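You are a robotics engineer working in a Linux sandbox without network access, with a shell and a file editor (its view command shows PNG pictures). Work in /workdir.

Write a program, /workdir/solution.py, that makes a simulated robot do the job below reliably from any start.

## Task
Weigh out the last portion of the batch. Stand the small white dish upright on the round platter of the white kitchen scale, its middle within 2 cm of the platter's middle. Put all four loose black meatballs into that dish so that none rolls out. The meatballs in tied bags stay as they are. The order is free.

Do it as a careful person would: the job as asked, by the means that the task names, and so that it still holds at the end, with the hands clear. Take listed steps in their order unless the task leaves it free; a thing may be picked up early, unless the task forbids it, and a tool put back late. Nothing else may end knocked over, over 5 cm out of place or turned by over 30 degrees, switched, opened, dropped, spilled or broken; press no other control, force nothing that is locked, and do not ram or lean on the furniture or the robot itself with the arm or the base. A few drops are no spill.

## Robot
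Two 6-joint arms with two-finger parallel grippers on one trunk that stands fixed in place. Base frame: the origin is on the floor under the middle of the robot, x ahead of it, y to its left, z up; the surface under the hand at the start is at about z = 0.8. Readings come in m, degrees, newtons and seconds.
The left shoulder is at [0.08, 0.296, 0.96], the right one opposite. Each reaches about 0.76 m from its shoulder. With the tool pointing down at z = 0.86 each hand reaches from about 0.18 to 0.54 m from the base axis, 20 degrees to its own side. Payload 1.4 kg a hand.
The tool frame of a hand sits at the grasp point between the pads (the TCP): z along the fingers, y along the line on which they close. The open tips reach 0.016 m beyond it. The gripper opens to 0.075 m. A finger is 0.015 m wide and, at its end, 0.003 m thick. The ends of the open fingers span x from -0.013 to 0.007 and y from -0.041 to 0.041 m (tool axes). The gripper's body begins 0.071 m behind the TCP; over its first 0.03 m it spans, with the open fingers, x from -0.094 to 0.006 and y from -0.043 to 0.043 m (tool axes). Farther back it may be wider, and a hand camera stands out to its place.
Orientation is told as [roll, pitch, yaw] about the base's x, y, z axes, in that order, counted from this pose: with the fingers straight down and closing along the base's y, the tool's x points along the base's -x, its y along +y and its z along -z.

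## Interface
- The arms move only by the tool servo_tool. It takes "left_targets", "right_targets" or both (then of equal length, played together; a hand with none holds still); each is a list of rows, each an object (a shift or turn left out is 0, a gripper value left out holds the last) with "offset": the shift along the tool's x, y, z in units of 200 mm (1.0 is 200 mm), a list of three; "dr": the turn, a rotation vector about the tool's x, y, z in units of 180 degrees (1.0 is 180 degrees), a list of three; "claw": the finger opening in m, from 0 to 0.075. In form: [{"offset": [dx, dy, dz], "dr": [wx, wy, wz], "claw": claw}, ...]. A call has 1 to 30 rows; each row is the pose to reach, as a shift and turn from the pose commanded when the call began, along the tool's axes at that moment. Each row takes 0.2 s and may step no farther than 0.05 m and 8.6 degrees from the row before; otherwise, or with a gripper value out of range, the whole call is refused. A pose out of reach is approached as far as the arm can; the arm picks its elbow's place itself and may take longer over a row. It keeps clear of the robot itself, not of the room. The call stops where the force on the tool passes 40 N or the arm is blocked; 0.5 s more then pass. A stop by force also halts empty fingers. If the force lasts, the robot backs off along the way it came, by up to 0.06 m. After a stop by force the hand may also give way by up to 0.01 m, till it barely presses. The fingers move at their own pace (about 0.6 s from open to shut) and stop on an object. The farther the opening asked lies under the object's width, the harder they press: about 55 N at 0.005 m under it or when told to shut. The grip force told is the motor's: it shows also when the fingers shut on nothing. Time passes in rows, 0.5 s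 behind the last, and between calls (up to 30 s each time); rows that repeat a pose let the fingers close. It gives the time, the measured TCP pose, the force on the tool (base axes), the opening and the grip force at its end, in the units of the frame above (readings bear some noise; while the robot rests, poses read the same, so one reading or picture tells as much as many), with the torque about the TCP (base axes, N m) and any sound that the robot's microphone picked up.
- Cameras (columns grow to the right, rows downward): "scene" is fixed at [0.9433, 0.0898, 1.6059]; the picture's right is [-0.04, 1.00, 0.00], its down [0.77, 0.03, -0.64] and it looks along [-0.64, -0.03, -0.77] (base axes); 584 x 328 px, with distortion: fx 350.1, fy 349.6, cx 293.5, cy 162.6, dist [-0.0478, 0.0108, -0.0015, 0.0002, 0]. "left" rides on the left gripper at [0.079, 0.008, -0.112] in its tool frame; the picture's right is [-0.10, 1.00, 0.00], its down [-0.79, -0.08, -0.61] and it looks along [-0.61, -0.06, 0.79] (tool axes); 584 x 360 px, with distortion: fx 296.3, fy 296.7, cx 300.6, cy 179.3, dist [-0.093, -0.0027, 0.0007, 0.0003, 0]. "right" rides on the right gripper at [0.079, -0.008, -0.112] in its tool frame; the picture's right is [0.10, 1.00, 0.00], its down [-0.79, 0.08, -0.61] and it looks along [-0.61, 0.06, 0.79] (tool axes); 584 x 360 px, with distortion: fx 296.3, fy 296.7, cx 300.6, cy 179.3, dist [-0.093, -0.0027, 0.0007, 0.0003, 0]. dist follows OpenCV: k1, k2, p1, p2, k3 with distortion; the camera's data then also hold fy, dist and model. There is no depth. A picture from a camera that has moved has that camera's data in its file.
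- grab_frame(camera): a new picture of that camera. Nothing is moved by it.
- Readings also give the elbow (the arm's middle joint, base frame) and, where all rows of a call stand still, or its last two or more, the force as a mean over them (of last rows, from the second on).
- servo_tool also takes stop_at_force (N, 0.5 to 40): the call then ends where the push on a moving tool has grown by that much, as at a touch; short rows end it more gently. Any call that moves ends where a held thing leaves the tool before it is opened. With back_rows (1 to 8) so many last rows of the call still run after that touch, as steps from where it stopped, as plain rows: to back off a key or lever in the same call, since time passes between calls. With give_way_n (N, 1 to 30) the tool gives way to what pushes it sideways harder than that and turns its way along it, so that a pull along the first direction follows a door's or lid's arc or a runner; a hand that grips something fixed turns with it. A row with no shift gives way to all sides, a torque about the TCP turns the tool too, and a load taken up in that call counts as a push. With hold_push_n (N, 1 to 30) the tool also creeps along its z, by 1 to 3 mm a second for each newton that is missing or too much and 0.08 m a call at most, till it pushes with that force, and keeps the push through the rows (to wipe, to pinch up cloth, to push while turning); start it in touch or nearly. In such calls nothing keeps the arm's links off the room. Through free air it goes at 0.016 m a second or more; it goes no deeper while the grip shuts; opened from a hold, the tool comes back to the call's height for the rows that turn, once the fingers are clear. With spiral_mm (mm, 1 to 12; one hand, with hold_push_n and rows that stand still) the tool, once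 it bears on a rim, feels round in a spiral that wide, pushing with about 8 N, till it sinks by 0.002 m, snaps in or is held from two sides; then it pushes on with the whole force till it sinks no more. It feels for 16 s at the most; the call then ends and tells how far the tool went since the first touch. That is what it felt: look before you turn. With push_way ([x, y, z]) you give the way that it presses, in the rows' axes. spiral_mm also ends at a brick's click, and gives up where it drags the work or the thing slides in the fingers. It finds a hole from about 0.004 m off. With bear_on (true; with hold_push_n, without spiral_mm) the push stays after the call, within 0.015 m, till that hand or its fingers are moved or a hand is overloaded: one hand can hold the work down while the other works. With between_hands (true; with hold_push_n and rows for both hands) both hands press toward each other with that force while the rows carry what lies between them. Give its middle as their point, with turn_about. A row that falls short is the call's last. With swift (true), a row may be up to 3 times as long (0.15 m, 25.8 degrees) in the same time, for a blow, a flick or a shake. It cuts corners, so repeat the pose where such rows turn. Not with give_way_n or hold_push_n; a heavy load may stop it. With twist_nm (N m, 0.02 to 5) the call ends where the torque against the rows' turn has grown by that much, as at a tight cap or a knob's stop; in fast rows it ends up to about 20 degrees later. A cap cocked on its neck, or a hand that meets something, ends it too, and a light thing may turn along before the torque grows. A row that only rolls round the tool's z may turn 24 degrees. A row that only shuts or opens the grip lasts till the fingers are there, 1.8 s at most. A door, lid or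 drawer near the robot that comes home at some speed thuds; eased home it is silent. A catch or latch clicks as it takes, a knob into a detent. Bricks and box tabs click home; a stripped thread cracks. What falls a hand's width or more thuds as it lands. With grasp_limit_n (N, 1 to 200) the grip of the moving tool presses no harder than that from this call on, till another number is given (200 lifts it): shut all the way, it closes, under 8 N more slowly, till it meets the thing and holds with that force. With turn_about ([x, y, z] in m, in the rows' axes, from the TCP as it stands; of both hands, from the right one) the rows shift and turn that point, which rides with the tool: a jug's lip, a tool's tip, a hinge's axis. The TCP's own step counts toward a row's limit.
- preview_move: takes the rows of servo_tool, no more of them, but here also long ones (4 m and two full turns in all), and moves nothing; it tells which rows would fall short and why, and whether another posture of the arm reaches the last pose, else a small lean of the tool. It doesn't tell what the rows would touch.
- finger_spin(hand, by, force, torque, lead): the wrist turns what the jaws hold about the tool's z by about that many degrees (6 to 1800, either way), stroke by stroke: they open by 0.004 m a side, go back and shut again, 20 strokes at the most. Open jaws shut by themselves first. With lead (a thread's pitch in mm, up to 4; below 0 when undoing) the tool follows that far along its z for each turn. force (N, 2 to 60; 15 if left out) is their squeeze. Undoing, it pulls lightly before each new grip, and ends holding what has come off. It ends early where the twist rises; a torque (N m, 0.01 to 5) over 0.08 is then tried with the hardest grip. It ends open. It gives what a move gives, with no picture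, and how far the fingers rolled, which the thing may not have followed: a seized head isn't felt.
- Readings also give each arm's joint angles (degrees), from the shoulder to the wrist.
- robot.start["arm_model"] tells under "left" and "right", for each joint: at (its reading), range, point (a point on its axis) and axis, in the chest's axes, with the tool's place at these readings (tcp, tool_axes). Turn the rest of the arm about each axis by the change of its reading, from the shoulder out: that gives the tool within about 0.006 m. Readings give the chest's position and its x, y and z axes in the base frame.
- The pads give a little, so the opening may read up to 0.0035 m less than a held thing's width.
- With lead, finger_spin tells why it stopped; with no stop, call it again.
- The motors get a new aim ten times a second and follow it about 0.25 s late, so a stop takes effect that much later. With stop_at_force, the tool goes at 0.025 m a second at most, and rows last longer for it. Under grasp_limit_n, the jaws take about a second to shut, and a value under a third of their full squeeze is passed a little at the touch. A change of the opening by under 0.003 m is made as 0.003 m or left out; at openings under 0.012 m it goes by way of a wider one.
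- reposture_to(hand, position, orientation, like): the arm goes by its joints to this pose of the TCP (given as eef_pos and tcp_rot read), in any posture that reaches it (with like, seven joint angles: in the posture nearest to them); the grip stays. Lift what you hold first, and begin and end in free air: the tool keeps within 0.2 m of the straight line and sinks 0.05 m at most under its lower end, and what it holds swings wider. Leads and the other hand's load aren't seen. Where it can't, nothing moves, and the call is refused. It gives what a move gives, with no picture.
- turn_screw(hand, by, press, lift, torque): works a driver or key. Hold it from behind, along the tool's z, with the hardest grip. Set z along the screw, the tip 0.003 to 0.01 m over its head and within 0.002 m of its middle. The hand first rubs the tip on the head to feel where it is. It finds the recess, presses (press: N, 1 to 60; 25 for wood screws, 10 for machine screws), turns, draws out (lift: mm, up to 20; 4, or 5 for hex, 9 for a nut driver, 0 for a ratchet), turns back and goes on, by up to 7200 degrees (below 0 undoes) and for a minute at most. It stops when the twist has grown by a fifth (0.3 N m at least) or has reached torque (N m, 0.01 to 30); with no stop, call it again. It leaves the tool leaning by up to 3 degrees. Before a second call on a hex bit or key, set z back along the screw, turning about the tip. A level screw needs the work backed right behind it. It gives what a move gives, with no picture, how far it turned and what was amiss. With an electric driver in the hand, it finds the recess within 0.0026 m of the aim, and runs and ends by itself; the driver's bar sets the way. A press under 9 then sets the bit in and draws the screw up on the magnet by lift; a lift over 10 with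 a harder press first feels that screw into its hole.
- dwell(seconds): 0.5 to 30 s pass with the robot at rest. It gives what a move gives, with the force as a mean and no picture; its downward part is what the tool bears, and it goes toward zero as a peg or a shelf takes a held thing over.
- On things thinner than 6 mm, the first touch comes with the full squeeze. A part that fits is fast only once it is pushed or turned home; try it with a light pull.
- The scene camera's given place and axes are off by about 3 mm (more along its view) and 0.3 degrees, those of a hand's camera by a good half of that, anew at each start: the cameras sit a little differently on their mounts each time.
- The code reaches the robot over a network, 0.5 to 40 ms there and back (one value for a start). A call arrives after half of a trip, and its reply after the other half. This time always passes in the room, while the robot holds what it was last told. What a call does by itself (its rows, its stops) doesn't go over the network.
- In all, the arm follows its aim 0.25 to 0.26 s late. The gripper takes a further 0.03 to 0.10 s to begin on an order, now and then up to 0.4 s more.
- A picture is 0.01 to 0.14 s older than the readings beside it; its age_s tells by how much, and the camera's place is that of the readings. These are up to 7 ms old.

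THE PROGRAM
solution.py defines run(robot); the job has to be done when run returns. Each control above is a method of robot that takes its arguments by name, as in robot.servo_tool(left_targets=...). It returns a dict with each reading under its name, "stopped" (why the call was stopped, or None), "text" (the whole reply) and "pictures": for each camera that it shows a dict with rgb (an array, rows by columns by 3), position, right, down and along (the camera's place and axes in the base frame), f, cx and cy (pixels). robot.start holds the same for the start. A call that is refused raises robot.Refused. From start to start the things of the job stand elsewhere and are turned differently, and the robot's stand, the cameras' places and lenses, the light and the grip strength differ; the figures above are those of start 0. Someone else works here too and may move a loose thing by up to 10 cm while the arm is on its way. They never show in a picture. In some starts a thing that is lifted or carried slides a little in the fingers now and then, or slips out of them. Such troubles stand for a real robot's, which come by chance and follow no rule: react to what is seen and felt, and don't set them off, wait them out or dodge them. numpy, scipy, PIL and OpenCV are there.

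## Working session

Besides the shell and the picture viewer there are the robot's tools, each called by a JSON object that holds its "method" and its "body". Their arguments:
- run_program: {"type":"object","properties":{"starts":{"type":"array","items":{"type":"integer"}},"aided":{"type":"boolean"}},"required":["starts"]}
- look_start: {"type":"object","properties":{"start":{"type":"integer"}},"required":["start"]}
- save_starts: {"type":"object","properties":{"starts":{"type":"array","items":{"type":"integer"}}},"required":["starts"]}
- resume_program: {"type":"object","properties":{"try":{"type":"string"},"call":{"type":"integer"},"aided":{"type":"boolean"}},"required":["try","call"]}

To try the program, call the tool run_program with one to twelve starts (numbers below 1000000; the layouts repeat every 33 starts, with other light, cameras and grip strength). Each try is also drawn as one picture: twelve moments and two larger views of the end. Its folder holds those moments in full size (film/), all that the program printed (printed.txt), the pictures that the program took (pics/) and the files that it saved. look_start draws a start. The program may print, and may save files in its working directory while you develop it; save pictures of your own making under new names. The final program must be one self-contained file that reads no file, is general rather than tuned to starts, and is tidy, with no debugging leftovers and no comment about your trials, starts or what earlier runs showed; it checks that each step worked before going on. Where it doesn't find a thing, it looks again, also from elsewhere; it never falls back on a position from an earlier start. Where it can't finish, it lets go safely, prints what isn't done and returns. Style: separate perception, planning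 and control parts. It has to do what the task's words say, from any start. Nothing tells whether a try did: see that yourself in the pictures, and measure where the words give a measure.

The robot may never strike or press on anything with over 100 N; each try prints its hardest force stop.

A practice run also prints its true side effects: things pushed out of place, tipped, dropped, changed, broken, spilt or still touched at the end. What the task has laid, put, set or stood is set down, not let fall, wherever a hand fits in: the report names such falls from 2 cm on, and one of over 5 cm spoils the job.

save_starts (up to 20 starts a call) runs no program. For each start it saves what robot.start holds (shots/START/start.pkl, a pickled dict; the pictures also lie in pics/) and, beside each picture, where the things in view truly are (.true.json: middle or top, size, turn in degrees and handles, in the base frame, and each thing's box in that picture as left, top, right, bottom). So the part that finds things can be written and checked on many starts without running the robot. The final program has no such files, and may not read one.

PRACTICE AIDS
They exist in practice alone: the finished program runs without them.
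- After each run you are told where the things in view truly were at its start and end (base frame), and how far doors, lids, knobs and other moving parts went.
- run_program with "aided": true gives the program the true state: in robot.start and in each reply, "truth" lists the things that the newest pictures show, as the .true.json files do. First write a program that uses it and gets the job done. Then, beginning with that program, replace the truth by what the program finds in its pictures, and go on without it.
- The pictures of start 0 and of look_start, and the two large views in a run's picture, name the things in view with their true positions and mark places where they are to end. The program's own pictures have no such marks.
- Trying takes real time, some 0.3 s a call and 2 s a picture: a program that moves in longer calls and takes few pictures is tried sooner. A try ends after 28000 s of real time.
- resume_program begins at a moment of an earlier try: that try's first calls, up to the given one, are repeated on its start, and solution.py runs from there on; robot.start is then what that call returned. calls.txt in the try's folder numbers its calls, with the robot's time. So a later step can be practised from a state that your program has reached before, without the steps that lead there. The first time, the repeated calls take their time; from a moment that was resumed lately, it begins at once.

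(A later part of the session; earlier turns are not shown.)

```bash
cd /workdir/dev/src; cat e_control.py f_job.py
```

```text
# ======================================================================= control

class Arm:
    """Moves an arm along joint paths.

    A joint trails its command by its play, so the command leads the aim by that much; at a reversal
    the lead changes over gradually. What the joints still miss their aim by is learned as a bias,
    which holds through short moves.
    """

    PLAY = np.array([0.18, 0.78, 0.27, 0.35, 0.25, 0.27])
    LEAD_RATE = np.array([4.0, 2.0, 1.5, 1.5, 4.0, 4.0])
    BIAS_GAIN = 0.65
    LEAST_STEP, THINNEST = 0.003, 0.0015
    TOUCH, PINCH, NO_LIMIT = 0.22, 0.75, 200
    SQUEEZE_DOUBT = 0.8

    def __init__(self, robot, hand):
        self.robot, self.hand = robot, hand
        self.kinematics = Kinematics(robot.start, hand)
        self.read(robot.start)
        self.start_afresh()

    def start_afresh(self):
        self.aim, self.lead, self.bias = self.joints, np.zeros(6), np.zeros(6)

    def read(self, reply):
        self.joints = np.array(reply[f'{self.hand}_joint angles'])[self.kinematics.used]
        self.opening, self.squeeze = reply[f'{self.hand}_opening'], reply[f'{self.hand}_grip_force']

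    def send(self, rows, **options):
        try:
            reply = self.robot.servo_tool(**{f'{self.hand}_targets': rows}, **options)
        except self.robot.Refused as refusal:
            raise Setback(f'a move was refused ({refusal})') from refusal
        self.read(reply)
        return reply

    def move(self, commands):
        """Go through these commands, of which the first is the present one."""
        tcps, axes = self.kinematics.forward(commands)
        reply = self.send([{'offset': (shift / 0.2).tolist(), 'dr': (twist / np.pi).tolist()}
                           for shift, twist in zip((tcps[1:] - tcps[0]) @ axes[0], rotvec_of(axes[0].T @ axes[1:]))])
        if reply['stopped'] or 'out of reach' in reply['text']:
            self.start_afresh()
            raise (Slip if 'left the tool' in reply['text'] else Setback)(reply['stopped'] or 'a row was out of reach')

    def rows_along(self, commands, step):
        """Commands at even steps along these, the first and the last included."""
        tcps, axes = self.kinematics.forward(commands)
        turned = np.degrees(np.linalg.norm(rotvec_of(axes[1:] @ np.swapaxes(axes[:-1], 1, 2)), axis=1))
        lengths = np.maximum(np.linalg.norm(np.diff(tcps, axis=0), axis=1) / step, turned / 5.5)
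        marks = np.append(0, np.cumsum(lengths + 1e-6))
        times = np.append(np.linspace(0, marks[-1], int(marks[-1]) + 2), marks[-1])
        return np.stack([np.interp(times, marks, column) for column in commands.T], -1)

    def follow(self, path, step, blocked=False):
        """Go along a joint path in rows no longer than step. A miss that came from being blocked fades out."""
        kept = np.clip(1.5 - np.abs(path - self.joints).max(1, keepdims=True) / 16, 0, 1)
        if blocked:
            kept *= np.linspace(0.8, 0, len(path))[:, None]
        biases = kept * (self.bias + self.BIAS_GAIN * (self.aim - self.bias - self.joints))
        commands = [self.aim + self.lead]
        for aim, share in itertools.product(path + biases, (0.25, 1.0)):
            change = share * (aim - self.aim)
            self.aim, self.lead = self.aim + change, np.clip(self.lead + self.LEAD_RATE * change, -self.PLAY, self.PLAY)
            commands.append(self.aim + self.lead)
        self.bias = biases[-1]
        rows = self.rows_along(np.array(commands), step)
        try:
            for first in range(0, len(rows) - 1, 30):
                self.move(rows[first:first + 31])
        except Slip:
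            if not self.grips():
                raise
            self.follow(path[np.abs(path - self.joints).max(1).argmin():], step)
        if np.linalg.norm(np.subtract(*self.kinematics.forward(np.array([path[-1], self.joints]))[0])) > 0.025:
            raise Setback('the hand did not arrive')

    def set_fingers(self, opening):
        self.send([{'claw': float(opening)}], grasp_limit_n=self.NO_LIMIT)

    def shut(self, force):
        """Close the fingers on a hard thing with no more than this force, and let them settle."""
        self.send([{'claw': 0.0}], grasp_limit_n=force)
        self.read(self.robot.dwell(seconds=0.7))

    def presses(self, force):
        """Whether the grip force is above this, by the mean of as many readings as their noise calls for."""
        readings = [self.squeeze]
        while len(readings) < 8 and abs(np.mean(readings) - force) < self.SQUEEZE_DOUBT / np.sqrt(len(readings)):
            self.read(self.robot.dwell(seconds=0.5))
            readings.append(self.squeeze)
        return np.mean(readings) > force

    def grips(self):
        """Whether the fingers press on a thing rather than on nothing or on each other."""
        return self.opening > self.THINNEST and self.presses(self.TOUCH)

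    def close_a_step(self):
        self.set_fingers(self.opening - 0.7 * self.LEAST_STEP)

    def pinch(self, widest, narrowest):
        """Take a soft thing of about such a width lightly, and tell whether it was there.

        The fingers overshoot if they close any farther once they touch. So every try is their one least
        step from clear of the thing, and a try that comes out too loose is begun anew, a little narrower.
        """
        clear, enough = widest, self.PINCH
        for _ in range(16):
            self.set_fingers(clear + self.LEAST_STEP)
            self.close_a_step()
            if self.squeeze > self.TOUCH:
                clear, enough = self.opening + 0.001, max(0.8 * enough, 2 * self.TOUCH)
                continue
            self.close_a_step()
            if self.presses(enough):
                return True
            clear = min(clear, self.opening + self.LEAST_STEP - 0.001)
            if clear < narrowest:
                break
        return False
# =========================================================================== job

# A thing in the fingers: its points, its origin and its upright in the tool frame, and where it was taken.
Load = namedtuple('Load', 'name points origin upright home')


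class Job:
    """Looks, does the next step, checks it, and repeats."""

    STEP_LIMIT, INSPECTION_LIMIT = 22, 4
    DISH_FORCE = 30

    def __init__(self, robot):
        self.arm, self.other_arm = Arm(robot, 'left'), Arm(robot, 'right')
        self.eyes = Eyes(robot, self.arm, self.other_arm)
        self.load = None
        self.loose, self.served = [], NO_POINTS
        self.tidy_scene = None
        self.delivered = self.setbacks = self.inspections = 0
        self.settled = False

    @property
    def estimate(self):
        return self.eyes.estimate

    def planner(self, without=()):
        served = to_base(self.estimate['dish'], self.served)
        if self.holds('dish'):
            served, without = NO_POINTS, ['dish']
        return Planner(self.estimate.arm(), self.arm.joints, Obstacles(self.estimate, self.loose, served, without))

    def tool(self):
        return self.estimate.arm().forward(self.arm.joints)

    def holds(self, name):
        return self.load is not None and self.load.name == name

    # ---- moves

    def travel(self, goal):
        points = np.vstack([hand_points(self.arm.opening), self.load.points if self.load else NO_POINTS])
        self.arm.follow(self.planner().transit(goal, points), 0.016 if self.load else 0.028)

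    def hover(self, thing, grip):
        self.travel(self.planner().joints_at(thing + grip.offset + grip.retreat, grip.axes))

    def slide(self, thing, grip, share):
        """Go along the grip's approach till that share of it is left."""
        self.arm.follow(self.planner().line(thing + grip.offset + share * grip.retreat), 0.008)

    def land(self, thing, grip):
        """Go to the end of the grip's approach in short steps while they gain ground; give the distance left."""
        left, miss = 0.009, np.inf
        for _ in range(5):
            self.slide(thing, grip, left / np.linalg.norm(grip.retreat))
            before, miss = miss, np.linalg.norm(thing + grip.offset - self.tool()[0])
            if miss < 0.003 or miss > before - 0.001:
                break
            left = max(miss - 0.013, 0.0)
        return miss

    def rise(self, height, way=UP, blocked=False):
        self.arm.follow(self.planner().rise(height * way), 0.01, blocked)

    def open_to(self, opening):
        if abs(opening - self.arm.opening) > 0.003:
            self.arm.set_fingers(opening)

    def park_other_arm(self):
        planner = Planner(self.other_arm.kinematics, self.other_arm.joints, Obstacles(self.estimate))
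        lifted = planner.rise(max(PARKING[2] - planner.tcp[2], 0.01) * UP)
        self.other_arm.follow(np.array([*lifted, planner.joints_at(PARKING, tool_axes(-25, 0))]), 0.03)

    # ---- looking

    def lookouts(self):
        yield np.array([0.36, 0.15, TABLE]), 0.22
        for name, along, distance in (('dish', 0, 0.1), ('tray', -0.09, 0.15)):
            if name in self.estimate.known:
                yield to_base(self.estimate[name], np.array([along, 0, 0.02])), distance
        for x, y in ((0.45, -0.08), (0.3, 0.34), (0.3, 0.0), (0.5, 0.3)):
            yield np.array([x, y, TABLE]), 0.22

    def survey(self):
        """Look from one place after another till the things are found and every ball is accounted for."""
        self.estimate.known.discard('ball')
        in_tray, counted = [], False
        for place, distance in self.lookouts():
            self.travel(self.planner().lookout(place, distance))
            self.open_to(FULLY_OPEN)
            scene, hand = (self.eyes.look(camera, search=True) for camera in ('scene', 'left'))
            if not self.estimate.known >= {'scale', 'tray', 'dish'}:
                continue
            in_tray = without_doubles(in_tray + self.eyes.balls_in_tray(scene) + self.eyes.balls_in_tray(hand))
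            self.loose = from_right_to_left(in_tray)
            if not counted:
                self.served, counted = self.eyes.balls_in_dish(scene, hand, BALL_COUNT - len(in_tray)), True
            missing = BALL_COUNT - len(in_tray) - min(len(self.served), self.delivered)
            if missing <= 0:
                self.tidy_scene = scene
                return
            strays = self.eyes.strays(scene, hand, self.tidy_scene)
            if strays:
                self.loose = strays[:missing] + self.loose
                return
        if not counted:
            raise Setback('the scale, the tray or the dish is not to be seen')
        self.delivered = len(self.served)

    def confirm(self, name):
        """Look again, and give up the step if the thing is in sight and isn't where it was."""
        missed = False
        for camera in ('left', 'scene'):
            sight = self.eyes.look(camera, hidden=self.load.points if self.holds('ball') else NO_POINTS)
            if name in sight.seen:
                return
            missed |= name in sight.missed
        if missed:
            raise Setback(f'the {name} is not where it was')

    def inspect_dish(self):
        """Look into the dish closely from three sides; give the balls that are propped up and those that lie low."""
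        sights = []
        for heading in (-60, 0, 60):
            mouth = to_base(self.estimate['dish'], DISH_HEIGHT * UP)
            self.travel(self.planner().lookout(mouth, 0.08, (heading,), range(-24, 25, 12)))
            sights.append(self.eyes.look('left'))
            if 'dish' not in sights[-1].seen:
                raise Setback('the dish is not where it was')
        return self.eyes.propped_balls(sights)

    def platter(self):
        return to_base(self.estimate['scale'], PLATTER_HEIGHT * UP)

    def dish_is_placed(self, slack):
        offset = self.estimate['dish'][:3] - self.platter()
        return np.linalg.norm(offset[:2]) < slack and abs(offset[2]) < 0.01

    # ---- taking a thing

    def reach_for(self, name, plan):
        """Bring the open fingers round a thing, and look at it twice on the way."""
        grip = plan()
        self.open_to(grip.opening)
        self.hover(self.estimate[name][:3], grip)
        self.confirm(name)
        grip = plan()
        self.open_to(grip.opening)
        self.hover(self.estimate[name][:3], grip)
        self.slide(self.estimate[name][:3], grip, 0.42)
        self.confirm(name)
        if self.land(self.estimate[name][:3], grip) > 0.006:
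            raise Setback(f'something is in the way of the fingers at the {name}')
        return grip

    def note_load(self, name, points, home):
        """Note how a thing with these points of its own lies in the fingers."""
        (tcp, axes), pose = self.tool(), self.estimate[name]
        self.load = Load(name, (to_base(pose, points) - tcp) @ axes, (pose[:3] - tcp) @ axes,
                         axes_of(pose)[:, 2] @ axes, home)

    def load_origin(self):
        tcp, axes = self.tool()
        return tcp + axes @ self.load.origin

    def let_go(self, opening):
        self.load = None
        self.arm.set_fingers(opening)

    # ---- the dish

    def take_dish(self):
        grip = self.reach_for('dish', lambda: self.planner(['dish']).take_dish(self.estimate['dish'], self.platter()))
        self.arm.shut(self.DISH_FORCE)
        if self.arm.opening > 0.0065:
            self.arm.set_fingers(0.018)
            self.slide(self.estimate['dish'][:3], grip, 0.06)
            self.arm.shut(self.DISH_FORCE)
        if not self.arm.grips():
            raise Setback("the dish's rim is not between the fingers")
        self.note_load('dish', dish_points(), self.estimate['dish'][:3])
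        self.rise(0.025)
        self.measure_dish_in_hand()

    def measure_dish_in_hand(self):
        if not self.arm.grips():
            raise Slip('the dish has left the fingers')
        tilt = np.cross(UP, self.tool()[1] @ self.load.upright)
        tilt = unit(tilt) * np.degrees(np.arcsin(np.linalg.norm(tilt)))
        self.estimate.place('dish', np.array([*self.load_origin(), *tilt[:2], 0]), Estimate.IN_HAND)
        sight = self.eyes.look('left')
        if 'dish' not in sight.seen:
            raise Setback('the dish is not seen in the fingers')
        self.note_load('dish', dish_points(), self.load.home)
        if 'scale' in sight.missed:
            self.confirm('scale')

    def stand_dish(self, goal):
        """Stand the held dish on the goal, which is asked for anew after each look."""
        self.hover(goal(), self.planner().set_dish(goal(), self.estimate['dish']))
        self.measure_dish_in_hand()
        grip = self.planner().set_dish(goal(), self.estimate['dish'])
        self.hover(goal(), grip)
        self.slide(goal(), grip, 0.4)
        if self.land(goal(), grip) > 0.012:
            raise Setback('something is in the way of the dish')
        self.estimate.place('dish', standing(*self.load_origin()[:2], goal()[2]))
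        self.let_go(grip.opening)
        self.rise(0.045, -grip.axes[:, 2])

    # ---- the balls

    def take_ball(self):
        self.estimate.place('ball', standing(*self.loose.pop(self.setbacks // 2 % len(self.loose))))
        self.reach_for('ball', lambda: self.planner().take_ball(self.estimate['ball'][:3]))
        self.estimate.known.discard('ball')
        if not self.arm.pinch(0.031, 0.021):
            raise Setback('no meatball is between the fingers')
        self.note_load('ball', ball_points(), self.estimate['ball'][:3])
        self.load = self.load._replace(origin=self.load.origin * [1, 0, 1])
        self.rise(0.055)
        if not self.arm.grips():
            self.let_go(self.arm.opening + 0.012)
            raise Setback('the meatball has not come up with the fingers')

    def approach_dish(self, grip):
        self.hover(self.estimate['dish'][:3], grip._replace(retreat=1.3 * grip.retreat))
        self.confirm('dish')
        self.slide(self.estimate['dish'][:3], grip, 0.5)
        self.confirm('dish')

    def serve_ball(self):
        width = self.arm.opening + 0.001
        grip = self.planner().serve_ball(self.estimate['dish'], self.served[:3], self.load.origin, width)
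        self.approach_dish(grip)
        self.land(self.estimate['dish'][:3], grip)
        centre = to_local(self.estimate['dish'], self.load_origin())
        if np.linalg.norm(centre[:2]) > DISH_RADIUS - BALL_RADIUS or centre[2] > DISH_HEIGHT + 1.5 * BALL_RADIUS:
            raise Setback('the meatball does not get into the dish')
        self.delivered += int(self.arm.grips())
        self.settled = False
        self.let_go(grip.opening)
        self.slide(self.estimate['dish'][:3], grip, 1)

    def nudge_ball(self, propped, low):
        self.served = np.vstack([low, propped])
        self.delivered = max(self.delivered, len(self.served))
        grip, stroke = self.planner().nudge_ball(self.estimate['dish'], propped, low)
        self.open_to(grip.opening)
        self.approach_dish(grip)
        if self.land(self.estimate['dish'][:3], grip) > 0.004:
            raise Setback('something is in the way of the fingers at the dish')
        for share in (0, 1):
            self.slide(self.estimate['dish'][:3] + stroke, grip, share)

    # ---- setbacks

    def put_back(self):
        """Set the load down where it was taken."""
        home = self.load.home
        if self.holds('dish'):
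            self.stand_dish(lambda: home)
            return
        grip = self.planner().take_ball(home + 0.002 * UP)
        self.hover(home, grip)
        self.slide(home, grip, 0.4)
        self.land(home + 0.002 * UP, grip)
        self.let_go(grip.opening)

    def lower_load(self):
        """Let go of the load as low as it gets where it is."""
        for _ in range(3):
            planner = self.planner()
            points = np.vstack([hand_points(self.arm.opening), self.load.points])
            room = planner.obstacles.room(planner.tcp[None], planner.axes[None], points)[0]
            self.arm.follow(planner.line(planner.tcp - max(room - 0.002, 0) * UP), 0.008)
        self.let_go(self.arm.opening + 0.012)

    def withdraw(self):
        """Take the hand up into free air."""
        if not self.load:
            self.open_to(max(self.arm.opening, 0.02))
        self.rise(np.clip(TABLE + 0.1 - self.tool()[0][2], 0.01, 0.02 if self.holds('dish') else 0.1), blocked=True)

    def attempt(self, step):
        """Do a step, and tell whether it worked. A computation that breaks down counts as a setback too."""
        try:
            step()
            return True
        except (Setback, ValueError) as setback:
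            print(f'Setback: {setback}.')
            if isinstance(setback, Slip):
                self.load = None
            return False

    def recover(self):
        self.setbacks += 1
        self.attempt(self.withdraw)
        if self.load:
            for step in (self.put_back, self.lower_load, lambda: self.let_go(self.arm.opening + 0.012)):
                if self.load:
                    self.attempt(step)
            self.attempt(self.withdraw)

    # ---- the whole

    def move_dish(self):
        self.take_dish()
        self.stand_dish(self.platter)

    def move_ball(self):
        self.take_ball()
        self.serve_ball()

    def settle_balls(self):
        """Check that the balls lie low in the dish, and nudge down one that could roll out."""
        self.inspections += 1
        propped, low = self.inspect_dish()
        self.settled = not propped
        if propped and self.inspections < self.INSPECTION_LIMIT:
            print('A meatball is propped up on another and gets a nudge.')
            self.nudge_ball(propped[0], low)

    def next_step(self):
        if not self.dish_is_placed(0.016 if len(self.served) else 0.011):
            return self.move_dish
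        if self.loose:
            return self.move_ball
        return None if self.settled or self.inspections == self.INSPECTION_LIMIT else self.settle_balls

    def report(self):
        undone = []
        if not (self.estimate.known >= {'scale', 'dish'} and self.dish_is_placed(0.02)):
            undone.append("the dish is not seen in the middle of the scale's platter")
        if self.loose or len(self.served) < BALL_COUNT:
            undone.append(f'only {len(self.served)} of the {BALL_COUNT} meatballs are seen in the dish')
        if len(self.served) and not self.settled:
            undone.append('the meatballs are not all seen to lie low in the dish')
        if undone:
            print(f"Not done: {'; '.join(undone)}.")
        else:
            print('Done: the dish stands on the platter with all the meatballs in it.')

    def run(self):
        self.attempt(self.park_other_arm)
        for steps_left in range(self.STEP_LIMIT, -1, -1):
            if self.attempt(self.survey):
                step = self.next_step()
                if step is None or not steps_left:
                    break
                if self.attempt(step):
                    self.setbacks = 0
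                    continue
            self.recover()
        self.report()


def run(robot):
    Job(robot).run()
```

```bash
cd /workdir/dev; cat t_insp4.py; echo ------; cat x_perch.py; echo -----; cat x_full.py; echo ----; cat debug_tail.py; grep -n "== inspect\|== nudge\|no room" ../runs/118_start3028/dbg.txt
```

```text
from common import *
exec(source('abcd'))
st=load(0); K=Kinematics(st,'left')
CFG=[([12,24,34],[[-9,-18,22],[10,3,19],[-20,6,22]]),([-1,26,32],[[-6,-19,21],[7,6,19],[-21,4,21]])]
for pl in ([.465,-.08],[.57,-.085]):
    E=Estimate(K); pl=np.array([*pl,TABLE+PLATTER_HEIGHT]); E.place('scale',standing(*pl[:2])); E.place('dish',standing(*pl))
    q=Planner(K,K.HOME,Obstacles(E)).lookout(pl+.03*UP,.08,(60,),range(-24,25,12))
    for D,O in CFG:
        row=[]
        for a in range(0,360,45):
            R=turn_about(2,a); d=R@np.array(D)/1e3; o=np.array(O)@R.T/1e3
            P=Planner(K,q,Obstacles(E,[],np.vstack([o,d])+pl))
            try:
                g,s=P.nudge_ball(E['dish'],d,o); H=hand_points(g.opening)
                r0=P.obstacles.room((pl+g.offset)[None],g.axes[None],H)[0]
                r1=Obstacles(E,[],o+pl).room((pl+g.offset+s*np.linspace(0,1,5)[:,None]),np.array([g.axes]*5),H).min()
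                push=(BALL_RADIUS-np.linalg.norm(H@g.axes.T+g.offset+s-d,axis=1).min())
                row.append('%3.1f/%3.1f t%2.0f p%2.0f%s'%(r0*1e3,r1*1e3,np.degrees(np.arccos(-g.axes[2,2])),push*1e3,'' if K.inverse(pl+g.offset+s,g.axes)[1] else '!'))
            except Setback: row.append('none')
        print(pl[0],' | '.join(row))
------

_spots = serving_spots
def serving_spots(served):
    spots, lifts, costs = _spots(served)
    if len(served) == 0:
        return spots * [0.35, 0.35, 1], lifts, costs
    if len(served) < 3:
        return spots, lifts, 3000 * lifts + costs
    inner = served[np.linalg.norm(served[:, :2], axis=1).argmin()]
    spots = spots * [1.2, 1.2, 1]
    gaps = np.linalg.norm(spots[:, None] - served, axis=-1)
    lifts = np.sqrt(np.maximum((2 * BALL_RADIUS) ** 2 - gaps ** 2, 0)).max(1)
    wish = np.abs(np.linalg.norm(spots - inner, axis=1) - 0.019) + np.maximum(0.028 - np.sort(gaps, 1)[:, 1], 0)
    return spots, lifts - 0.001, 3000 * wish
-----

_init = Job.__init__
def _init4(self, robot):
    _init(self, robot); self.delivered = 4
Job.__init__ = _init4
----


# ---- practice-only logging
import pickle as _pk, time as _time, traceback as _tb
np.set_printoptions(precision=1, suppress=True, linewidth=200)
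_LOG, _PICS, _NOW = [], [], {'t': 0, 'truth': {}}
def _say(*a): _LOG.append('%6.1f ' % _NOW['t'] + ' '.join(str(x) for x in a))
def _truth(r):
    if 'truth' in r:
        T = {}
        for t in r['truth']: T.setdefault(t['name'], []).append(t)
        _NOW['truth'] = T
def _wrap(cls, name, after=None, before=None):
    f = getattr(cls, name)
    def g(self, *a, **k):
        if before: before(self, *a, **k)
        r = f(self, *a, **k)
        if after: after(self, r, *a, **k)
        return r
    setattr(cls, name, g)
def _sent(self, r, rows, **o):
    _NOW['t'] = r['time']; _NOW['n'] = _NOW.get('n', 0) + 1
    extra = [l for l in r['text'].split('\n') if l and not l.startswith(('time', 'left_', 'right_', 'chest', 'left joints allow', 'right joints allow', 'truth'))]
    if (extra or r['stopped']) and 'claw' not in rows[0]: _say('TEXT', r['stopped'], str(extra)[:400])
    if 'claw' in rows[0]: _say('  claw %.3f -> %.4f grip %s' % (rows[0]['claw'], self.opening, r[self.hand + '_grip_force']))
    _NOW['F'] = r[self.hand + '_contact_force']
def _moved(self, r, path, *a, **k):
    _say('  move', self.hand, self.kinematics.forward(self.joints)[0] * 1e3, 'miss', (self.kinematics.forward(self.joints)[0] - self.kinematics.forward(path[-1])[0]) * 1e3, 'F', _NOW['F'], 'open %.4f sq %.1f' % (self.opening, self.squeeze), 'sag', self.aim - self.joints)
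def _landed(self, r, thing, grip):
    _say('  LANDED', (self.tool()[0] - thing - grip.offset) * 1e3, 'ang %.1f' % angle_between(self.tool()[1], grip.axes), 'F', _NOW['F'])
def _indish(self, r, sight, *a):
    _say('  in dish', np.round(r[:, :2] * 1e3).astype(int).tolist())
    for P in _PICS[-2:]:
        if P['free'] is sight.camera.free: P['balls'] += list(to_base(self.estimate['dish'], r))
def _prelook(self, camera, **k):
    _NOW['pre'] = self.estimate.arm().forward(self.arm.joints); _NOW['st'] = self.estimate.state.copy(); _NOW['fits'] = []
def _looked(self, sight, camera, **k):
    E = self.estimate; p, R = E.arm().forward(self.arm.joints); p0, R0 = _NOW['pre']
    th = ' '.join('%s%s' % (n[0], np.round((E[n][:3] - _NOW['st'][E.ROWS[n]][:3]) * 1e3, 1).tolist()) for n in ('dish', 'ball') if n in sight.seen)
    _say('LOOK #%d' % (len(_PICS)), camera, 'arm', (p - p0) * 1e3, '%.1fdeg' % np.degrees(np.linalg.norm(rotvec_of(R @ R0.T))), th, ' / '.join(' '.join('%s%.2f' % (n[0], x) for n, x in f.items()) for f in _NOW['fits'] if f), 'MISSED %s' % sight.missed if sight.missed else '')
    _PICS.append(dict(camera=camera, picture=_NOW['pic'], q=self.arm.joints.copy(), opening=self.arm.opening, free=sight.camera.free, mount=self.mount, state=E.state.copy(), cov=E.cov.copy(), known=set(E.known), t=_NOW['t'], truth=_NOW['truth'], balls=[], step=_NOW.get('step')))
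def _balls(self, r, *a):
    _say('  balls', 'strays' if len(a) > 1 else 'tray', [np.round(b * 1e3).astype(int).tolist() for b in r])
    for P in _PICS[-2:]:
        if len(a) > 1 or P['free'] is a[0].camera.free: P['balls'] += list(r)
def _planned(name):
    def f(self, g, thing, *a):
        p = np.asarray(thing)[:3] + g.offset
        room = min(self.obstacles.room((p + k * g.retreat)[None], g.axes[None], hand_points(g.opening))[0] for k in (0, .15, .35, .65))
        if name == 'serve_ball': _say('  spot', (g.offset + g.axes @ a[1]) * 1e3, 'held', a[1] * 1e3)
        _say('  plan', name, 'at', np.asarray(thing)[:3] * 1e3, 'off', g.offset * 1e3, 'tilt %.0f lean %.0f open %.0f room %.1f' % (np.degrees(np.arccos(-g.axes[2, 2])), np.degrees(np.arcsin(g.axes[2, 1])), g.opening * 1e3, room * 1e3), 'q', self.kinematics.inverse(p, g.axes)[0].round())
    return f
_wrap(Arm, 'send', _sent); _wrap(Arm, 'follow', _moved); _wrap(Job, 'land', _landed); _wrap(Eyes, 'balls_in_dish', _indish)
_wrap(Eyes, 'look', _looked, _prelook); _wrap(Eyes, 'balls_in_tray', _balls); _wrap(Eyes, 'strays', _balls)
_wrap(Estimate, 'fitted', lambda s, r, *a: _NOW.setdefault('fits', []).append(r[1]))
for _n in ('take_ball', 'serve_ball', 'take_dish', 'set_dish'): _wrap(Planner, _n, _planned(_n))
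for _n in ('survey', 'take_dish', 'stand_dish', 'take_ball', 'serve_ball', 'recover', 'put_back', 'lower_load'):
    _wrap(Job, _n, None, lambda s, *a, _n=_n, **k: (_NOW.update(step=_n), _say('==', _n, 'call', _NOW.get('n', 0))))
_wrap(Arm, 'pinch', lambda s, r, *a: _say('  PINCHED', r, '%.4f' % s.opening, 'dq', s.joints - _NOW['q0']), lambda s, *a: _NOW.update(q0=s.joints))
_wrap(Job, 'measure_dish_in_hand', lambda s, r: _say('  in hand', s.load.origin * 1e3, 'up', s.load.upright * 100, 'tilt', s.estimate['dish'][3:5], 'foot', s.estimate['dish'][:3] * 1e3))
_attempt = Job.attempt
def _attempted(self, step):
    def logged():
        try: step()
        except Setback as e:
            _say('SETBACK', e, '<', ' '.join(f.name for f in _tb.extract_tb(e.__traceback__) if f.name not in ('g', 'logged'))); raise
    return _attempt(self, logged)
Job.attempt = _attempted
_run = run
class _Robot:
    def __init__(s, robot): s.r = robot
    def __getattr__(s, n): return getattr(s.r, n)
    def dwell(s, seconds):
        r = s.r.dwell(seconds=seconds); _NOW['n'] = _NOW.get('n', 0) + 1; _NOW['t'] = r['time']; _say('  settled %.4f grip %s' % (r['left_opening'], r['left_grip_force'])); return r
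    def grab_frame(s, camera):
        r = s.r.grab_frame(camera=camera); _NOW['pic'] = r['pictures'][camera]; _NOW['n'] = _NOW.get('n', 0) + 1; _truth(r); return r
def run(robot):
    t = _time.time()
    try:
        _run(_Robot(robot))
    except BaseException:
        _say(_tb.format_exc()); raise
    finally:
        _say('real %.0f s, cpu %.0f s' % (_time.time() - t, _time.process_time()))
        open('dbg.txt', 'w').write('\n'.join(_LOG) + '\n')
        for P in _PICS: P['picture'] = dict(P['picture'], rgb=cv2.imencode('.png', P['picture']['rgb'])[1]); P['free'] = cv2.imencode('.png', P['free'])[1]
        _pk.dump(({k: v for k, v in robot.start.items() if k != 'pictures'}, _PICS), open('pics.pkl', 'wb'))
def _propped(self, r, sights):
    _say('  PROPPED', [np.round(b * 1e3).tolist() for b in r[0]], 'low', np.round(r[1] * 1e3).tolist())
    T = _NOW['truth']
    if T.get('dip dish'): _say('  TRUE', [np.round((np.array(b['centre']) - T['dip dish'][0]['centre'] + [0, 0, .015]) * 1e3).tolist() for b in T.get('black meatball', [])])
_wrap(Eyes, 'propped_balls', _propped)
_wrap(Job, 'inspect_dish', None, lambda s: (_NOW.update(step='view'), _say('== inspect call', _NOW.get('n', 0))))
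_wrap(Planner, 'nudge_ball', lambda s, r, dish, *a: (_planned('nudge')(s, r[0], dish), _say('  stroke', r[1] * 1e3)))
_wrap(Job, 'nudge_ball', None, lambda s, *a: (_NOW.update(step='nudge'), _say('== nudge call', _NOW.get('n', 0))))
400: 372.8 == inspect call 285
409: 384.8 == nudge call 291
410: 384.8 SETBACK no room or reach to nudge a meatball < settle_balls nudge_ball nudge_ball best_of
457: 414.7 == inspect call 313
466: 427.2 == nudge call 319
467: 427.2 SETBACK no room or reach to nudge a meatball < settle_balls nudge_ball nudge_ball best_of
514: 458.2 == inspect call 341
523: 470.8 == nudge call 347
524: 470.8 SETBACK no room or reach to nudge a meatball < settle_balls nudge_ball nudge_ball best_of
571: 501.5 == inspect call 369
```

```bash
cd /workdir; sed -n 395,470p runs/118_start3028/dbg.txt | cut -c1-240; cat runs/118_start3028/printed.txt; ls runs/118_start3028; cat dev/common.py
```

```text
 372.8 LOOK #58 scene arm [ 0.1 -0.2 -0.1] 0.0deg d[-2.1, 0.8, 0.0] d0.92 s0.78 t0.65 
 372.8 LOOK #59 left arm [-1.1  2.8  1.8] 0.5deg d[0.4, 0.3, 0.0] f0.53 / d0.80 t0.80 
 372.8   balls tray []
 372.8   balls tray []
 372.8   balls strays []
 372.8 == inspect call 285
 378.0   move left [548.6 -49.5 942.3] miss [-1.5 -2.2  0.8] F [-3.7, 3.4, -0.1] open 0.0749 sq 0.0 sag [-0.3  0.6 -1.1  0.9 -0.2 -0.3]
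 378.0 LOOK #60 left arm [ 2.9 -0.4 -1.6] 1.2deg d[-0.6, -0.4, 0.0] f0.85 / d0.87 s0.79 
 381.4   move left [540.1 -55.3 941.5] miss [-0.8 -1.9 -1.3] F [5.5, -4.2, 0.7] open 0.0749 sq 0.1 sag [-0.2 -0.2  0.2 -0.   0.1  0.1]
 381.4 LOOK #61 left arm [-0.5 -0.2 -0.2] 0.7deg d[0.4, -0.5, 0.0] f0.92 / d0.83 
 384.8   move left [544.  -58.9 944.6] miss [-0.5 -0.5 -1. ] F [-0.9, 0.9, 0.3] open 0.0749 sq 0.0 sag [-0.  -0.4  0.7 -0.5  0.1  0. ]
 384.8 LOOK #62 left arm [ 0.3 -2.4  0.8] 0.5deg d[1.4, 0.7, 0.0] f0.47 / d0.87 t0.62 
 384.8   PROPPED [[21.0, -17.0, 34.0]] low [[-15.0, 14.0, 22.0], [14.0, 15.0, 20.0], [2.0, -7.0, 19.0]]
 384.8   TRUE [[-16.0, 15.0, 21.0], [2.0, -7.0, 21.0], [16.0, 15.0, 21.0], [21.0, -17.0, 35.0]]
 384.8 == nudge call 291
 384.8 SETBACK no room or reach to nudge a meatball < settle_balls nudge_ball nudge_ball best_of
 384.8 == recover call 291
 386.9   move left [542.2 -59.2 953.4] miss [-1.6 -0.5 -1.2] F [-6.6, 4.3, -1.0] open 0.0749 sq 0.1 sag [-0.1  0.8 -1.8  1.   0.1 -0. ]
 386.9 == survey call 292
 389.9   move left [ 363.1  148.2 1022.7] miss [-1.2 -0.1  1.5] F [6.2, -4.5, 3.7] open 0.0749 sq 0.1 sag [-0.   0.2  0.1 -0.3  0.1 -0.2]
 389.9 LOOK #63 scene arm [-0.2 -0.1 -0.1] 0.0deg d[-1.7, -0.1, 0.0] d0.92 s0.79 t0.67 
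 389.9 LOOK #64 left arm [-0.8  0.6  1.9] 0.3deg d[1.2, -1.1, 0.0] f0.80 / d0.85 s0.91 t0.82 
 389.9   balls tray []
 389.9   balls tray []
 389.9   in dish [[12, 14], [6, -10], [-18, 14]]
 389.9   balls strays []
 393.5   move left [531.8 -47.2 944.9] miss [-2.8 -1.2 -2.6] F [-5.3, 4.1, -2.0] open 0.0749 sq 0.0 sag [-0.4  0.3 -0.9  0.4 -0.5 -0.3]
 393.5 LOOK #65 scene arm [ 0.1 -0.1 -0. ] 0.0deg d[-1.5, 0.9, 0.0] d0.92 s0.80 t0.65 
 393.5 LOOK #66 left arm [ 1.5  2.8 -0.9] 0.3deg d[0.4, -0.6, 0.0] f0.90 / d0.90 t0.58 / d0.88 t0.58 
 393.5   balls tray []
 393.5   balls tray []
 393.5   balls strays []
 397.0   move left [606.3 192.6 956.4] miss [-1.9  1.5 -3.6] F [-6.8, 1.3, -2.9] open 0.0749 sq 0.1 sag [ 0.1  0.7 -1.9  0.9 -0.   0.1]
 397.0 LOOK #67 scene arm [-0.   0.1 -0.1] 0.0deg d[-0.3, 0.8, 0.0] d0.92 s0.78 t0.71 
 397.0 LOOK #68 left arm [-1.8 -1.   0.9] 0.5deg d[0.5, 0.3, 0.0] f0.59 / d0.90 t0.75 
 397.0   balls tray []
 397.0   balls tray []
 397.0   balls strays []
 401.0   move left [ 379.9  -68.2 1009.1] miss [-1.7 -1.5 -0.9] F [6.7, -8.4, 3.5] open 0.0749 sq 0.1 sag [-0.2 -0.3  0.4 -0.4  0.2 -0.4]
 401.0 LOOK #69 scene arm [-0. -0.  0.] 0.0deg d[-0.6, -0.1, 0.0] d0.93 s0.78 t0.65 
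 401.0 LOOK #70 left arm [-0.  -0.5 -2.3] 0.2deg d[1.4, -1.1, 0.0] f0.33 / d0.82 s0.87 t0.61 
 401.0   balls tray []
 401.0   balls tray []
 401.0   balls strays []
 405.9   move left [ 318.2  339.2 1019.3] miss [-2.  -0.9 -0.6] F [3.5, -0.4, 1.4] open 0.0749 sq 0.0 sag [-0.2  0.7 -0.8  0.4 -0.1 -0.2]
 405.9 LOOK #71 scene arm [ 0.  -0.  -0.1] 0.0deg d[-1.3, 0.9, 0.0] d0.93 s0.78 t0.67 
 405.9 LOOK #72 left arm [0.3 0.6 2.6] 0.4deg d[1.7, -0.9, 0.0] f0.89 / d0.81 s0.91 
 405.9   balls tray []
 405.9   balls tray []
 405.9   balls strays []
 410.2   move left [ 289.9   -0.9 1017.4] miss [-0.9 -1.3 -2.3] F [-3.2, 2.8, -3.1] open 0.0749 sq 0.1 sag [-0.2 -0.3 -0.1  0.1  0.1 -0. ]
 410.2 LOOK #73 scene arm [ 0.1 -0.1  0.1] 0.0deg d[-1.6, 0.8, 0.0] d0.92 s0.78 t0.66 
 410.2 LOOK #74 left arm [ 0.5 -0.4 -1.8] 0.4deg d[1.8, -0.9, 0.0] f0.89 / d0.78 s0.89 t0.72 
 410.2   balls tray []
 410.2   balls tray []
 410.2   balls strays []
 414.7   move left [ 473.2  297.5 1018.9] miss [ 0.   0.5 -1.7] F [-6.4, 0.7, -3.2] open 0.0749 sq 0.0 sag [ 0.  -0.1 -0.3  0.2 -0.1 -0.1]
 414.7 LOOK #75 scene arm [ 0.1 -0.1 -0.1] 0.0deg d[-1.7, 0.9, 0.0] d0.92 s0.79 t0.64 
 414.7 LOOK #76 left arm [-1.2  1.7  1.5] 0.6deg d[0.6, -0.1, 0.0] f0.53 / d0.80 t0.79 
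 414.7   balls tray []
 414.7   balls tray []
 414.7   balls strays []
 414.7 == inspect call 313
 420.3   move left [550.  -51.5 943.2] miss [ 0.9 -3.7  1.7] F [3.4, -1.9, 3.5] open 0.0749 sq 0.1 sag [-0.3 -0.8  1.7 -0.5 -0.3 -0.2]
 420.3 LOOK #77 left arm [ 2.3 -0.2 -1.4] 1.1deg d[-0.6, 0.0, 0.0] f0.85 / d0.82 s0.79 
 423.8   move left [540.2 -55.4 942. ] miss [-0.2 -1.5 -0.6] F [4.5, -3.3, 1.1] open 0.0749 sq 0.1 sag [-0.2 -0.3  0.5 -0.2 -0.1  0.1]
 423.8 LOOK #78 left arm [-0.6 -0.4 -0.2] 0.5deg d[-0.1, -0.5, 0.0] f0.94 / d0.87 
 427.2   move left [543.7 -58.5 944.9] miss [-0.1  0.1 -0.6] F [-6.9, 4.8, -1.7] open 0.0749 sq 0.0 sag [ 0.  -0.6  1.1 -0.9  0.1  0.1]
 427.2 LOOK #79 left arm [-0.  -2.3  0.1] 0.5deg d[1.3, 0.6, 0.0] f0.45 / d0.85 t0.65 
 427.2   PROPPED [[21.0, -17.0, 34.0]] low [[-15.0, 14.0, 22.0], [15.0, 15.0, 19.0], [1.0, -7.0, 20.0]]
 427.2   TRUE [[-16.0, 15.0, 21.0], [2.0, -7.0, 21.0], [16.0, 15.0, 21.0], [21.0, -17.0, 35.0]]
 427.2 == nudge call 319
 427.2 SETBACK no room or reach to nudge a meatball < settle_balls nudge_ball nudge_ball best_of
 427.2 == recover call 319
 429.6   move left [543.4 -57.7 954.4] miss [-0.2  0.7 -0.5] F [-1.2, 1.0, 1.2] open 0.0749 sq 0.1 sag [ 0.1  0.6 -1.3  0.8  0.2  0.1]
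 429.6 == survey call 320
Setback: the dish is not where it was.
Setback: the ball is not where it was.
Setback: the ball is not where it was.
A meatball is propped up on another and gets a nudge.
Setback: no room or reach to nudge a meatball.
A meatball is propped up on another and gets a nudge.
Setback: no room or reach to nudge a meatball.
A meatball is propped up on another and gets a nudge.
Setback: no room or reach to nudge a meatball.
Not done: only 3 of the 4 meatballs are seen in the dish; the meatballs are not all seen to lie low in the dish.
calls.txt
dbg.txt
film
film.png
pics
pics.pkl
printed.txt
solution.py
import pickle, json, numpy as np, cv2
def load(s):
    return pickle.load(open(f'/workdir/shots/{s}/start.pkl','rb'))
def truth(s):
    out={}
    for c in ('scene','left','right'):
        for t in json.load(open(f'/workdir/shots/{s}/pics/000_{c}.true.json'))['things']:
            out[(t['name'],tuple(t['centre']))]=t
    return list(out.values())
def save(name,rgb): cv2.imwrite('/workdir/view/'+name,np.ascontiguousarray(rgb[...,::-1]))
def grid(ims,nc):
    h=max(i.shape[0] for i in ims); w=max(i.shape[1] for i in ims)
    nr=(len(ims)+nc-1)//nc
    G=np.zeros((nr*h,nc*w,3),np.uint8)
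    for k,i in enumerate(ims):
        G[k//nc*h:k//nc*h+i.shape[0],k%nc*w:k%nc*w+i.shape[1]]=i
    return G
def zoom(im,box,k,gain=1.0):
    c=im[box[1]:box[3],box[0]:box[2]].astype(np.float32)
    return np.clip(cv2.resize(c,None,fx=k,fy=k,interpolation=cv2.INTER_CUBIC)*gain,0,255).astype(np.uint8)
def things(s):
    T=truth(s); g=lambda n:[np.array(t['centre']) for t in T if t['name']==n]
    pl=g('scale platter')[0]
    return dict(dish=g('dip dish')[0]+[0,0,.015],platter=pl+[0,0,.004],balls=np.array(g('black meatball')),tray=pl+[.194,.26,.015])
def ticks(im,box,k,step=20):
    for x in range(-(-box[0]//step)*step,box[2],step):
        X=int((x-box[0]+.5)*k); cv2.line(im,(X,0),(X,im.shape[0]),(0,160,255),1); cv2.putText(im,str(x),(X+2,12),0,.4,(255,255,0),1)
    for y in range(-(-box[1]//step)*step,box[3],step):
        Y=int((y-box[1]+.5)*k); cv2.line(im,(0,Y),(im.shape[1],Y),(0,160,255),1); cv2.putText(im,str(y),(2,Y-2),0,.4,(255,255,0),1)
    return im
def source(parts='ab'):
    import glob
    return '\n'.join(open(f).read() for f in sorted(glob.glob('/workdir/dev/src/*.py')) if f.split('/')[-1][0] in parts)
def overlay(rgb,E,view,names,k=2,box=None,gain=1.0,extra=()):
    cam,P,_=E.edges(view,names); uv=cam.project(P); vis=E.in_sight(cam,P)
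    box=box or (0,0,rgb.shape[1],rgb.shape[0]); box=[int(max(0,b)) for b in box]
    rgb=rgb.copy(); edge=cv2.morphologyEx(view.free,cv2.MORPH_GRADIENT,np.ones((2,2)))>0; rgb[edge]=(0,90,200)
    im=zoom(rgb,box,k,gain)
    for p,v in zip((uv-box[:2]+.5)*k-.5,vis):
        if abs(p).max()<5000: cv2.circle(im,tuple(np.round(p).astype(int)),1,(0,255,0) if v else (255,0,0),-1)
    for e in extra:
        p=(cam.project(e)-box[:2]+.5)*k-.5
        if abs(p).max()<5000: cv2.circle(im,tuple(np.round(p).astype(int)),int(cam.scale(e)*.013*k),(255,255,0),1)
    return im
```

```bash
cd /workdir/dev/src; cat c_eyes.py | sed -n 150,282p; sed -n 250,343p b_perception.py
```

```text
    Where it touches the scale without standing on the platter, it may lean.
    """
    gap = from_scale(scale, dish[:3])
    if gap > DISH_RADIUS + 0.003 or level_distance(dish[:3], scale) < PLATTER_RADIUS - DISH_FOOT:
        return dish, Estimate.FRESH['dish']
    if gap < 0:
        return dish, Estimate.IN_HAND
    away = unit(from_scale(scale, dish[:3] + 0.001 * np.eye(3)) - gap)
    return dish + np.append(0.006 * UP - 0.009 * away, 18 * np.cross(UP, away)), Estimate.LEANING


def cover_hand(view, tcp, axes, opening):
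    """Leave the gripper out of its own camera's picture."""
    body = np.array([(x, y, z) for x in (-0.094, 0.0065) for y in (-0.055, 0.055) for z in (-0.064, -0.09)])
    for levels in (FINGER[:3, 0], FINGER[2:, 0]):
        for finger in finger_points(opening, levels):
            view.cover(finger.reshape(-1, 3) @ axes.T + tcp, 5)
    view.cover(body @ axes.T + tcp, 5)


# The estimate after a picture, its placed camera, the things that fit it, and those in sight that don't fit.
Sight = namedtuple('Sight', 'estimate camera seen missed')


class Eyes:
    """Takes pictures and keeps the estimate up to date with them."""

    FITS = {'scale': 0.45, 'tray': 0.36, 'dish': 0.45, 'ball': 0.48}
    FINDS = {'scale': 0.45, 'tray': 0.33, 'dish': 0.65}
    GOOD_FIT = 0.6
    BALL_IN_TRAY, BALL_ELSEWHERE, NEW_BALL = 0.48, 0.85, 0.15
    BALL_ON_TOP, BALL_BENEATH = 0.78, 0.45

    def __init__(self, robot, arm, other_arm):
        self.robot, self.arm, self.other_arm = robot, arm, other_arm
        self.estimate = Estimate(arm.kinematics)
        view, (tcp, tool) = View(robot.start['pictures']['left']), arm.kinematics.forward(arm.joints)
        self.mount = (view.position - tcp) @ tool, tool.T @ view.axes

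    def take(self, camera, hidden):
        """A new picture in which the robot is covered, and with it these points of the tool frame."""
        picture = self.robot.grab_frame(camera=camera)['pictures'][camera]
        if camera == 'scene':
            view = View(picture)
            self.estimate.loosen('scene', Estimate.DRIFT['scene'])
            for part in (arm_parts(self.estimate.arm(), self.arm.joints, self.arm.opening)
                         + arm_parts(self.other_arm.kinematics, self.other_arm.joints, FULLY_OPEN)):
                self.estimate.camera(view).cover(part, 3)
            return view
        view = View(picture, self.arm.joints).placed(*self.mount)
        self.estimate.loosen('arm', Estimate.DRIFT['arm'])
        if self.arm.opening > FULLY_OPEN - 0.0005:
            fitted, fits = self.estimate.fitted(view, ['fingers'])
            if fits.get('fingers', 0) > 0.7:
                self.estimate = fitted
        tcp, axes = self.estimate.arm().forward(view.joints)
        cover_hand(self.estimate.camera(view), tcp, axes, self.arm.opening)
        self.estimate.camera(view).cover(hidden @ axes.T + tcp, 8)
        return view

    def fit(self, view, names):
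        """The estimate after a picture, and how well the things fit. Where they fit badly, the arm may have jolted."""
        fitted, fits = self.estimate.fitted(view, names)
        if view.joints is not None and min(fits.values(), default=1) < self.GOOD_FIT:
            jolted = copy.deepcopy(self.estimate)
            jolted.loosen('arm', Estimate.JOLT)
            refitted, refits = jolted.fitted(view, names)
            if sum(refits.get(name, 0) - fits[name] for name in fits) > 0.15:
                return refitted, refits
        return fitted, fits

    def track(self, view):
        """Correct the estimate by the things that fit the picture; give those and the ones that don't fit."""
        names, missed = sorted(self.estimate.known), set()
        while names:
            fitted, fits = self.fit(view, names)
            worst = min(fits, key=lambda name: fits[name] - self.FITS[name], default=None)
            if worst is None or fits[worst] >= self.FITS[worst]:
                self.estimate = fitted
                return set(fits), missed
            names.remove(worst)
            missed.add(worst)
        return set(), missed

    def search(self, view, name):
        """Look for a thing all over the table, and forget it if it isn't found."""
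        camera = self.estimate.camera(view)
        self.estimate.known.discard(name)
        if name != 'dish':
            score, pose = search_outline(camera, name, range(-180, 180, 4) if name == 'scale' else range(-90, 90, 3))
            if score > self.FINDS[name]:
                self.estimate.place(name, pose)
        elif 'scale' in self.estimate.known:
            grid = ground_grid(TABLE)
            gaps, near = from_scale(self.estimate['scale'], grid), self.estimate.kinematics.spans(grid)
            score, pose = max(search_dish(camera, TABLE, near & (gaps > 0.02)),
                              search_dish(camera, TABLE + PLATTER_HEIGHT, gaps < 0), key=lambda pair: pair[0])
            if score > self.FINDS[name]:
                self.estimate.place(name, *likely_rest(pose, self.estimate['scale']))

    def look(self, camera, search=False, hidden=NO_POINTS):
        """Take a picture and learn from it. With search, things that are unknown or have moved are sought."""
        view = self.take(camera, hidden)
        self.estimate.loosen('dish', Estimate.DRIFT['dish'])
        before = copy.deepcopy(self.estimate)
        seen, missed = self.track(view)
        wanted = [name for name in ('scale', 'tray', 'dish')
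                  if name not in self.estimate.known or (name in missed and camera == 'scene')]
        if search and wanted:
            self.estimate = before
            for name in wanted:
                self.search(view, name)
            seen, missed = self.track(view)
            self.estimate.known -= missed & set(wanted)
        return Sight(copy.deepcopy(self.estimate), self.estimate.camera(view), seen, missed)

    def balls_in_tray(self, sight):
        return find_balls(self.estimate, sight.camera, tray_spots(self.estimate), self.BALL_IN_TRAY)

    def strays(self, scene, hand, earlier):
        """Balls outside the tray and the dish: new ones since an earlier sight of the scene, or else plain ones."""
        spots = stray_spots(self.estimate)
        found = earlier and find_new_balls(self.estimate, scene.camera, earlier.camera, spots, self.NEW_BALL)
        return found or find_balls(self.estimate, hand.camera, spots, self.BALL_ELSEWHERE)

    def balls_in_dish(self, scene, hand, most):
        sight = scene if 'dish' in scene.seen else hand
        return find_balls_in_dish(sight.estimate, sight.camera, most)

    def propped_balls(self, sights):
        return find_propped_balls(sights, self.BALL_ON_TOP, self.BALL_BENEATH)

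        self.state[self.ROWS[name]] = pose
        self.cov[block, :] = self.cov[:, block] = 0
        self.cov[block, block] = np.diag((self.FRESH[name] if spread is None else spread) ** 2)
        self.known.add(name)

    def loosen(self, name, spread):
        block = slice(6 * self.ROWS[name], 6 * self.ROWS[name] + 6)
        self.cov[block, block] += np.diag(spread ** 2)

    def moved(self, step):
        other = copy.copy(self)
        other.state = self.state + step.reshape(-1, 6)
        return other

    def arm(self):
        """The kinematics that tell where the tool truly is."""
        return self.kinematics.corrected(self['joints'], self['arm'][:3], self['arm'][3:])

    def camera(self, view):
        """The view with its camera where it truly is."""
        error = self['scene' if view.joints is None else 'mount']
        position, axes = view.position + view.axes @ error[:3], view.axes @ turn(error[3:])
        if view.joints is not None:
            tcp, tool = self.arm().forward(view.joints)
            position, axes = tcp + tool @ position, tool @ axes
        return view.placed(position, axes)

    def in_sight(self, camera, points):
        """Whether the camera sees these points past the robot and past the rims of the tray and the dish."""
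        visible = camera.sees(points)
        for name in self.known & set(RIMS):
            opening, width, height = RIMS[name]
            local, eye = to_local(self[name], points), to_local(self[name], camera.position)
            at_rim = local + (eye - local) * ((height - local[..., 2:]) / (eye[2] - local[..., 2:]))
            gap = box_distance(at_rim, opening)
            past_rim = np.where(box_distance(local, opening) < 0, gap < 0, gap > width)
            visible &= past_rim | (local[..., 2] > height - 0.004)
        return visible

    def edges(self, view, names):
        """The camera, and the points and tangents of these things' outlines in the base frame."""
        camera, points, tangents = self.camera(view), [], []
        for name in names:
            if name == 'fingers':
                origin, axes = self.arm().forward(view.joints)
            else:
                origin = self[name][:3]
                axes = camera.facing(origin) if name == 'ball' else axes_of(self[name])
            points.append(OUTLINES[name].points @ axes.T + origin)
            tangents.append(OUTLINES[name].tangents @ axes.T)
        return camera, np.vstack(points), np.vstack(tangents)

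    def linearised(self, view, names, root):
        """The outlines' pixels, their normals, how root's columns move them, their visibility and their scale."""
        camera, points, tangents = self.edges(view, names)
        pixels = camera.project(points)
        normals = unit(camera.project(points + 1e-4 * tangents) - pixels)[:, ::-1] * [-1, 1]
        shifted = [self.moved(0.01 * column).edges(view, names) for column in root.T]
        motions = np.stack([(other.project(moved) - pixels) / 0.01 for other, moved, _ in shifted], -1)
        return pixels, normals, motions, self.in_sight(camera, points), camera.scale(points)

    def fitted(self, view, names):
        """The estimate after this picture, and for each thing in sight the share of its outline that fits."""
        owners = np.concatenate([np.full(len(OUTLINES[name].signs), i) for i, name in enumerate(names)])
        signs = np.concatenate([OUTLINES[name].signs for name in names])
        roughness = np.array([ROUGHNESS[name] for name in names])[owners]
        sizes = np.sqrt(np.diag(self.cov)) + 1e-12
        values, vectors = np.linalg.eigh(self.cov / np.outer(sizes, sizes))
        root = sizes[:, None] * vectors[:, values > 1e-9] * np.sqrt(values[values > 1e-9])
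        count = root.shape[1]
        pixels, normals, motions, visible, _ = self.linearised(view, names, root)
        if not visible.any():
            return self, {}
        mix = np.zeros(count + len(names))
        mix[:count] = align_edges(view, pixels[visible], normals[visible], signs[visible], motions[visible])
        pixels, normals, motions, visible, scale = self.moved(root @ mix[:count]).linearised(view, names, root)
        noise = np.hypot(0.5, roughness * scale)
        swelling = np.eye(len(names))[owners] * noise[:, None] * 0.7
        rows = np.hstack([np.einsum('nik,ni->nk', motions, normals), swelling])
        gradient, origin = view.gradient(0.9), mix.copy()
        for slack in (3.0, 2.0, 1.0, 1.0):
            expected = pixels + (rows @ (mix - origin))[:, None] * normals
            offsets, clear = nearest_edges(gradient, expected, normals, signs, slack + 2 * noise)
            target = offsets + rows @ mix
            for _ in range(3):
                misfit = (target - rows @ mix) / noise
                weights = 0.3 * visible * clear / (1 + misfit ** 2) / noise ** 2
                information = np.eye(len(mix)) + rows.T @ (rows * weights[:, None])
                mix = np.linalg.solve(information, rows.T @ (weights * target))
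        result = self.moved(root @ mix[:count])
        result.cov = root @ np.linalg.inv(information)[:count, :count] @ root.T
        fits = clear * (np.abs(misfit) < 1.5)
        return result, {name: fits[visible & (owners == i)].mean() for i, name in enumerate(names)
                        if visible[owners == i].mean() > 0.3}
```

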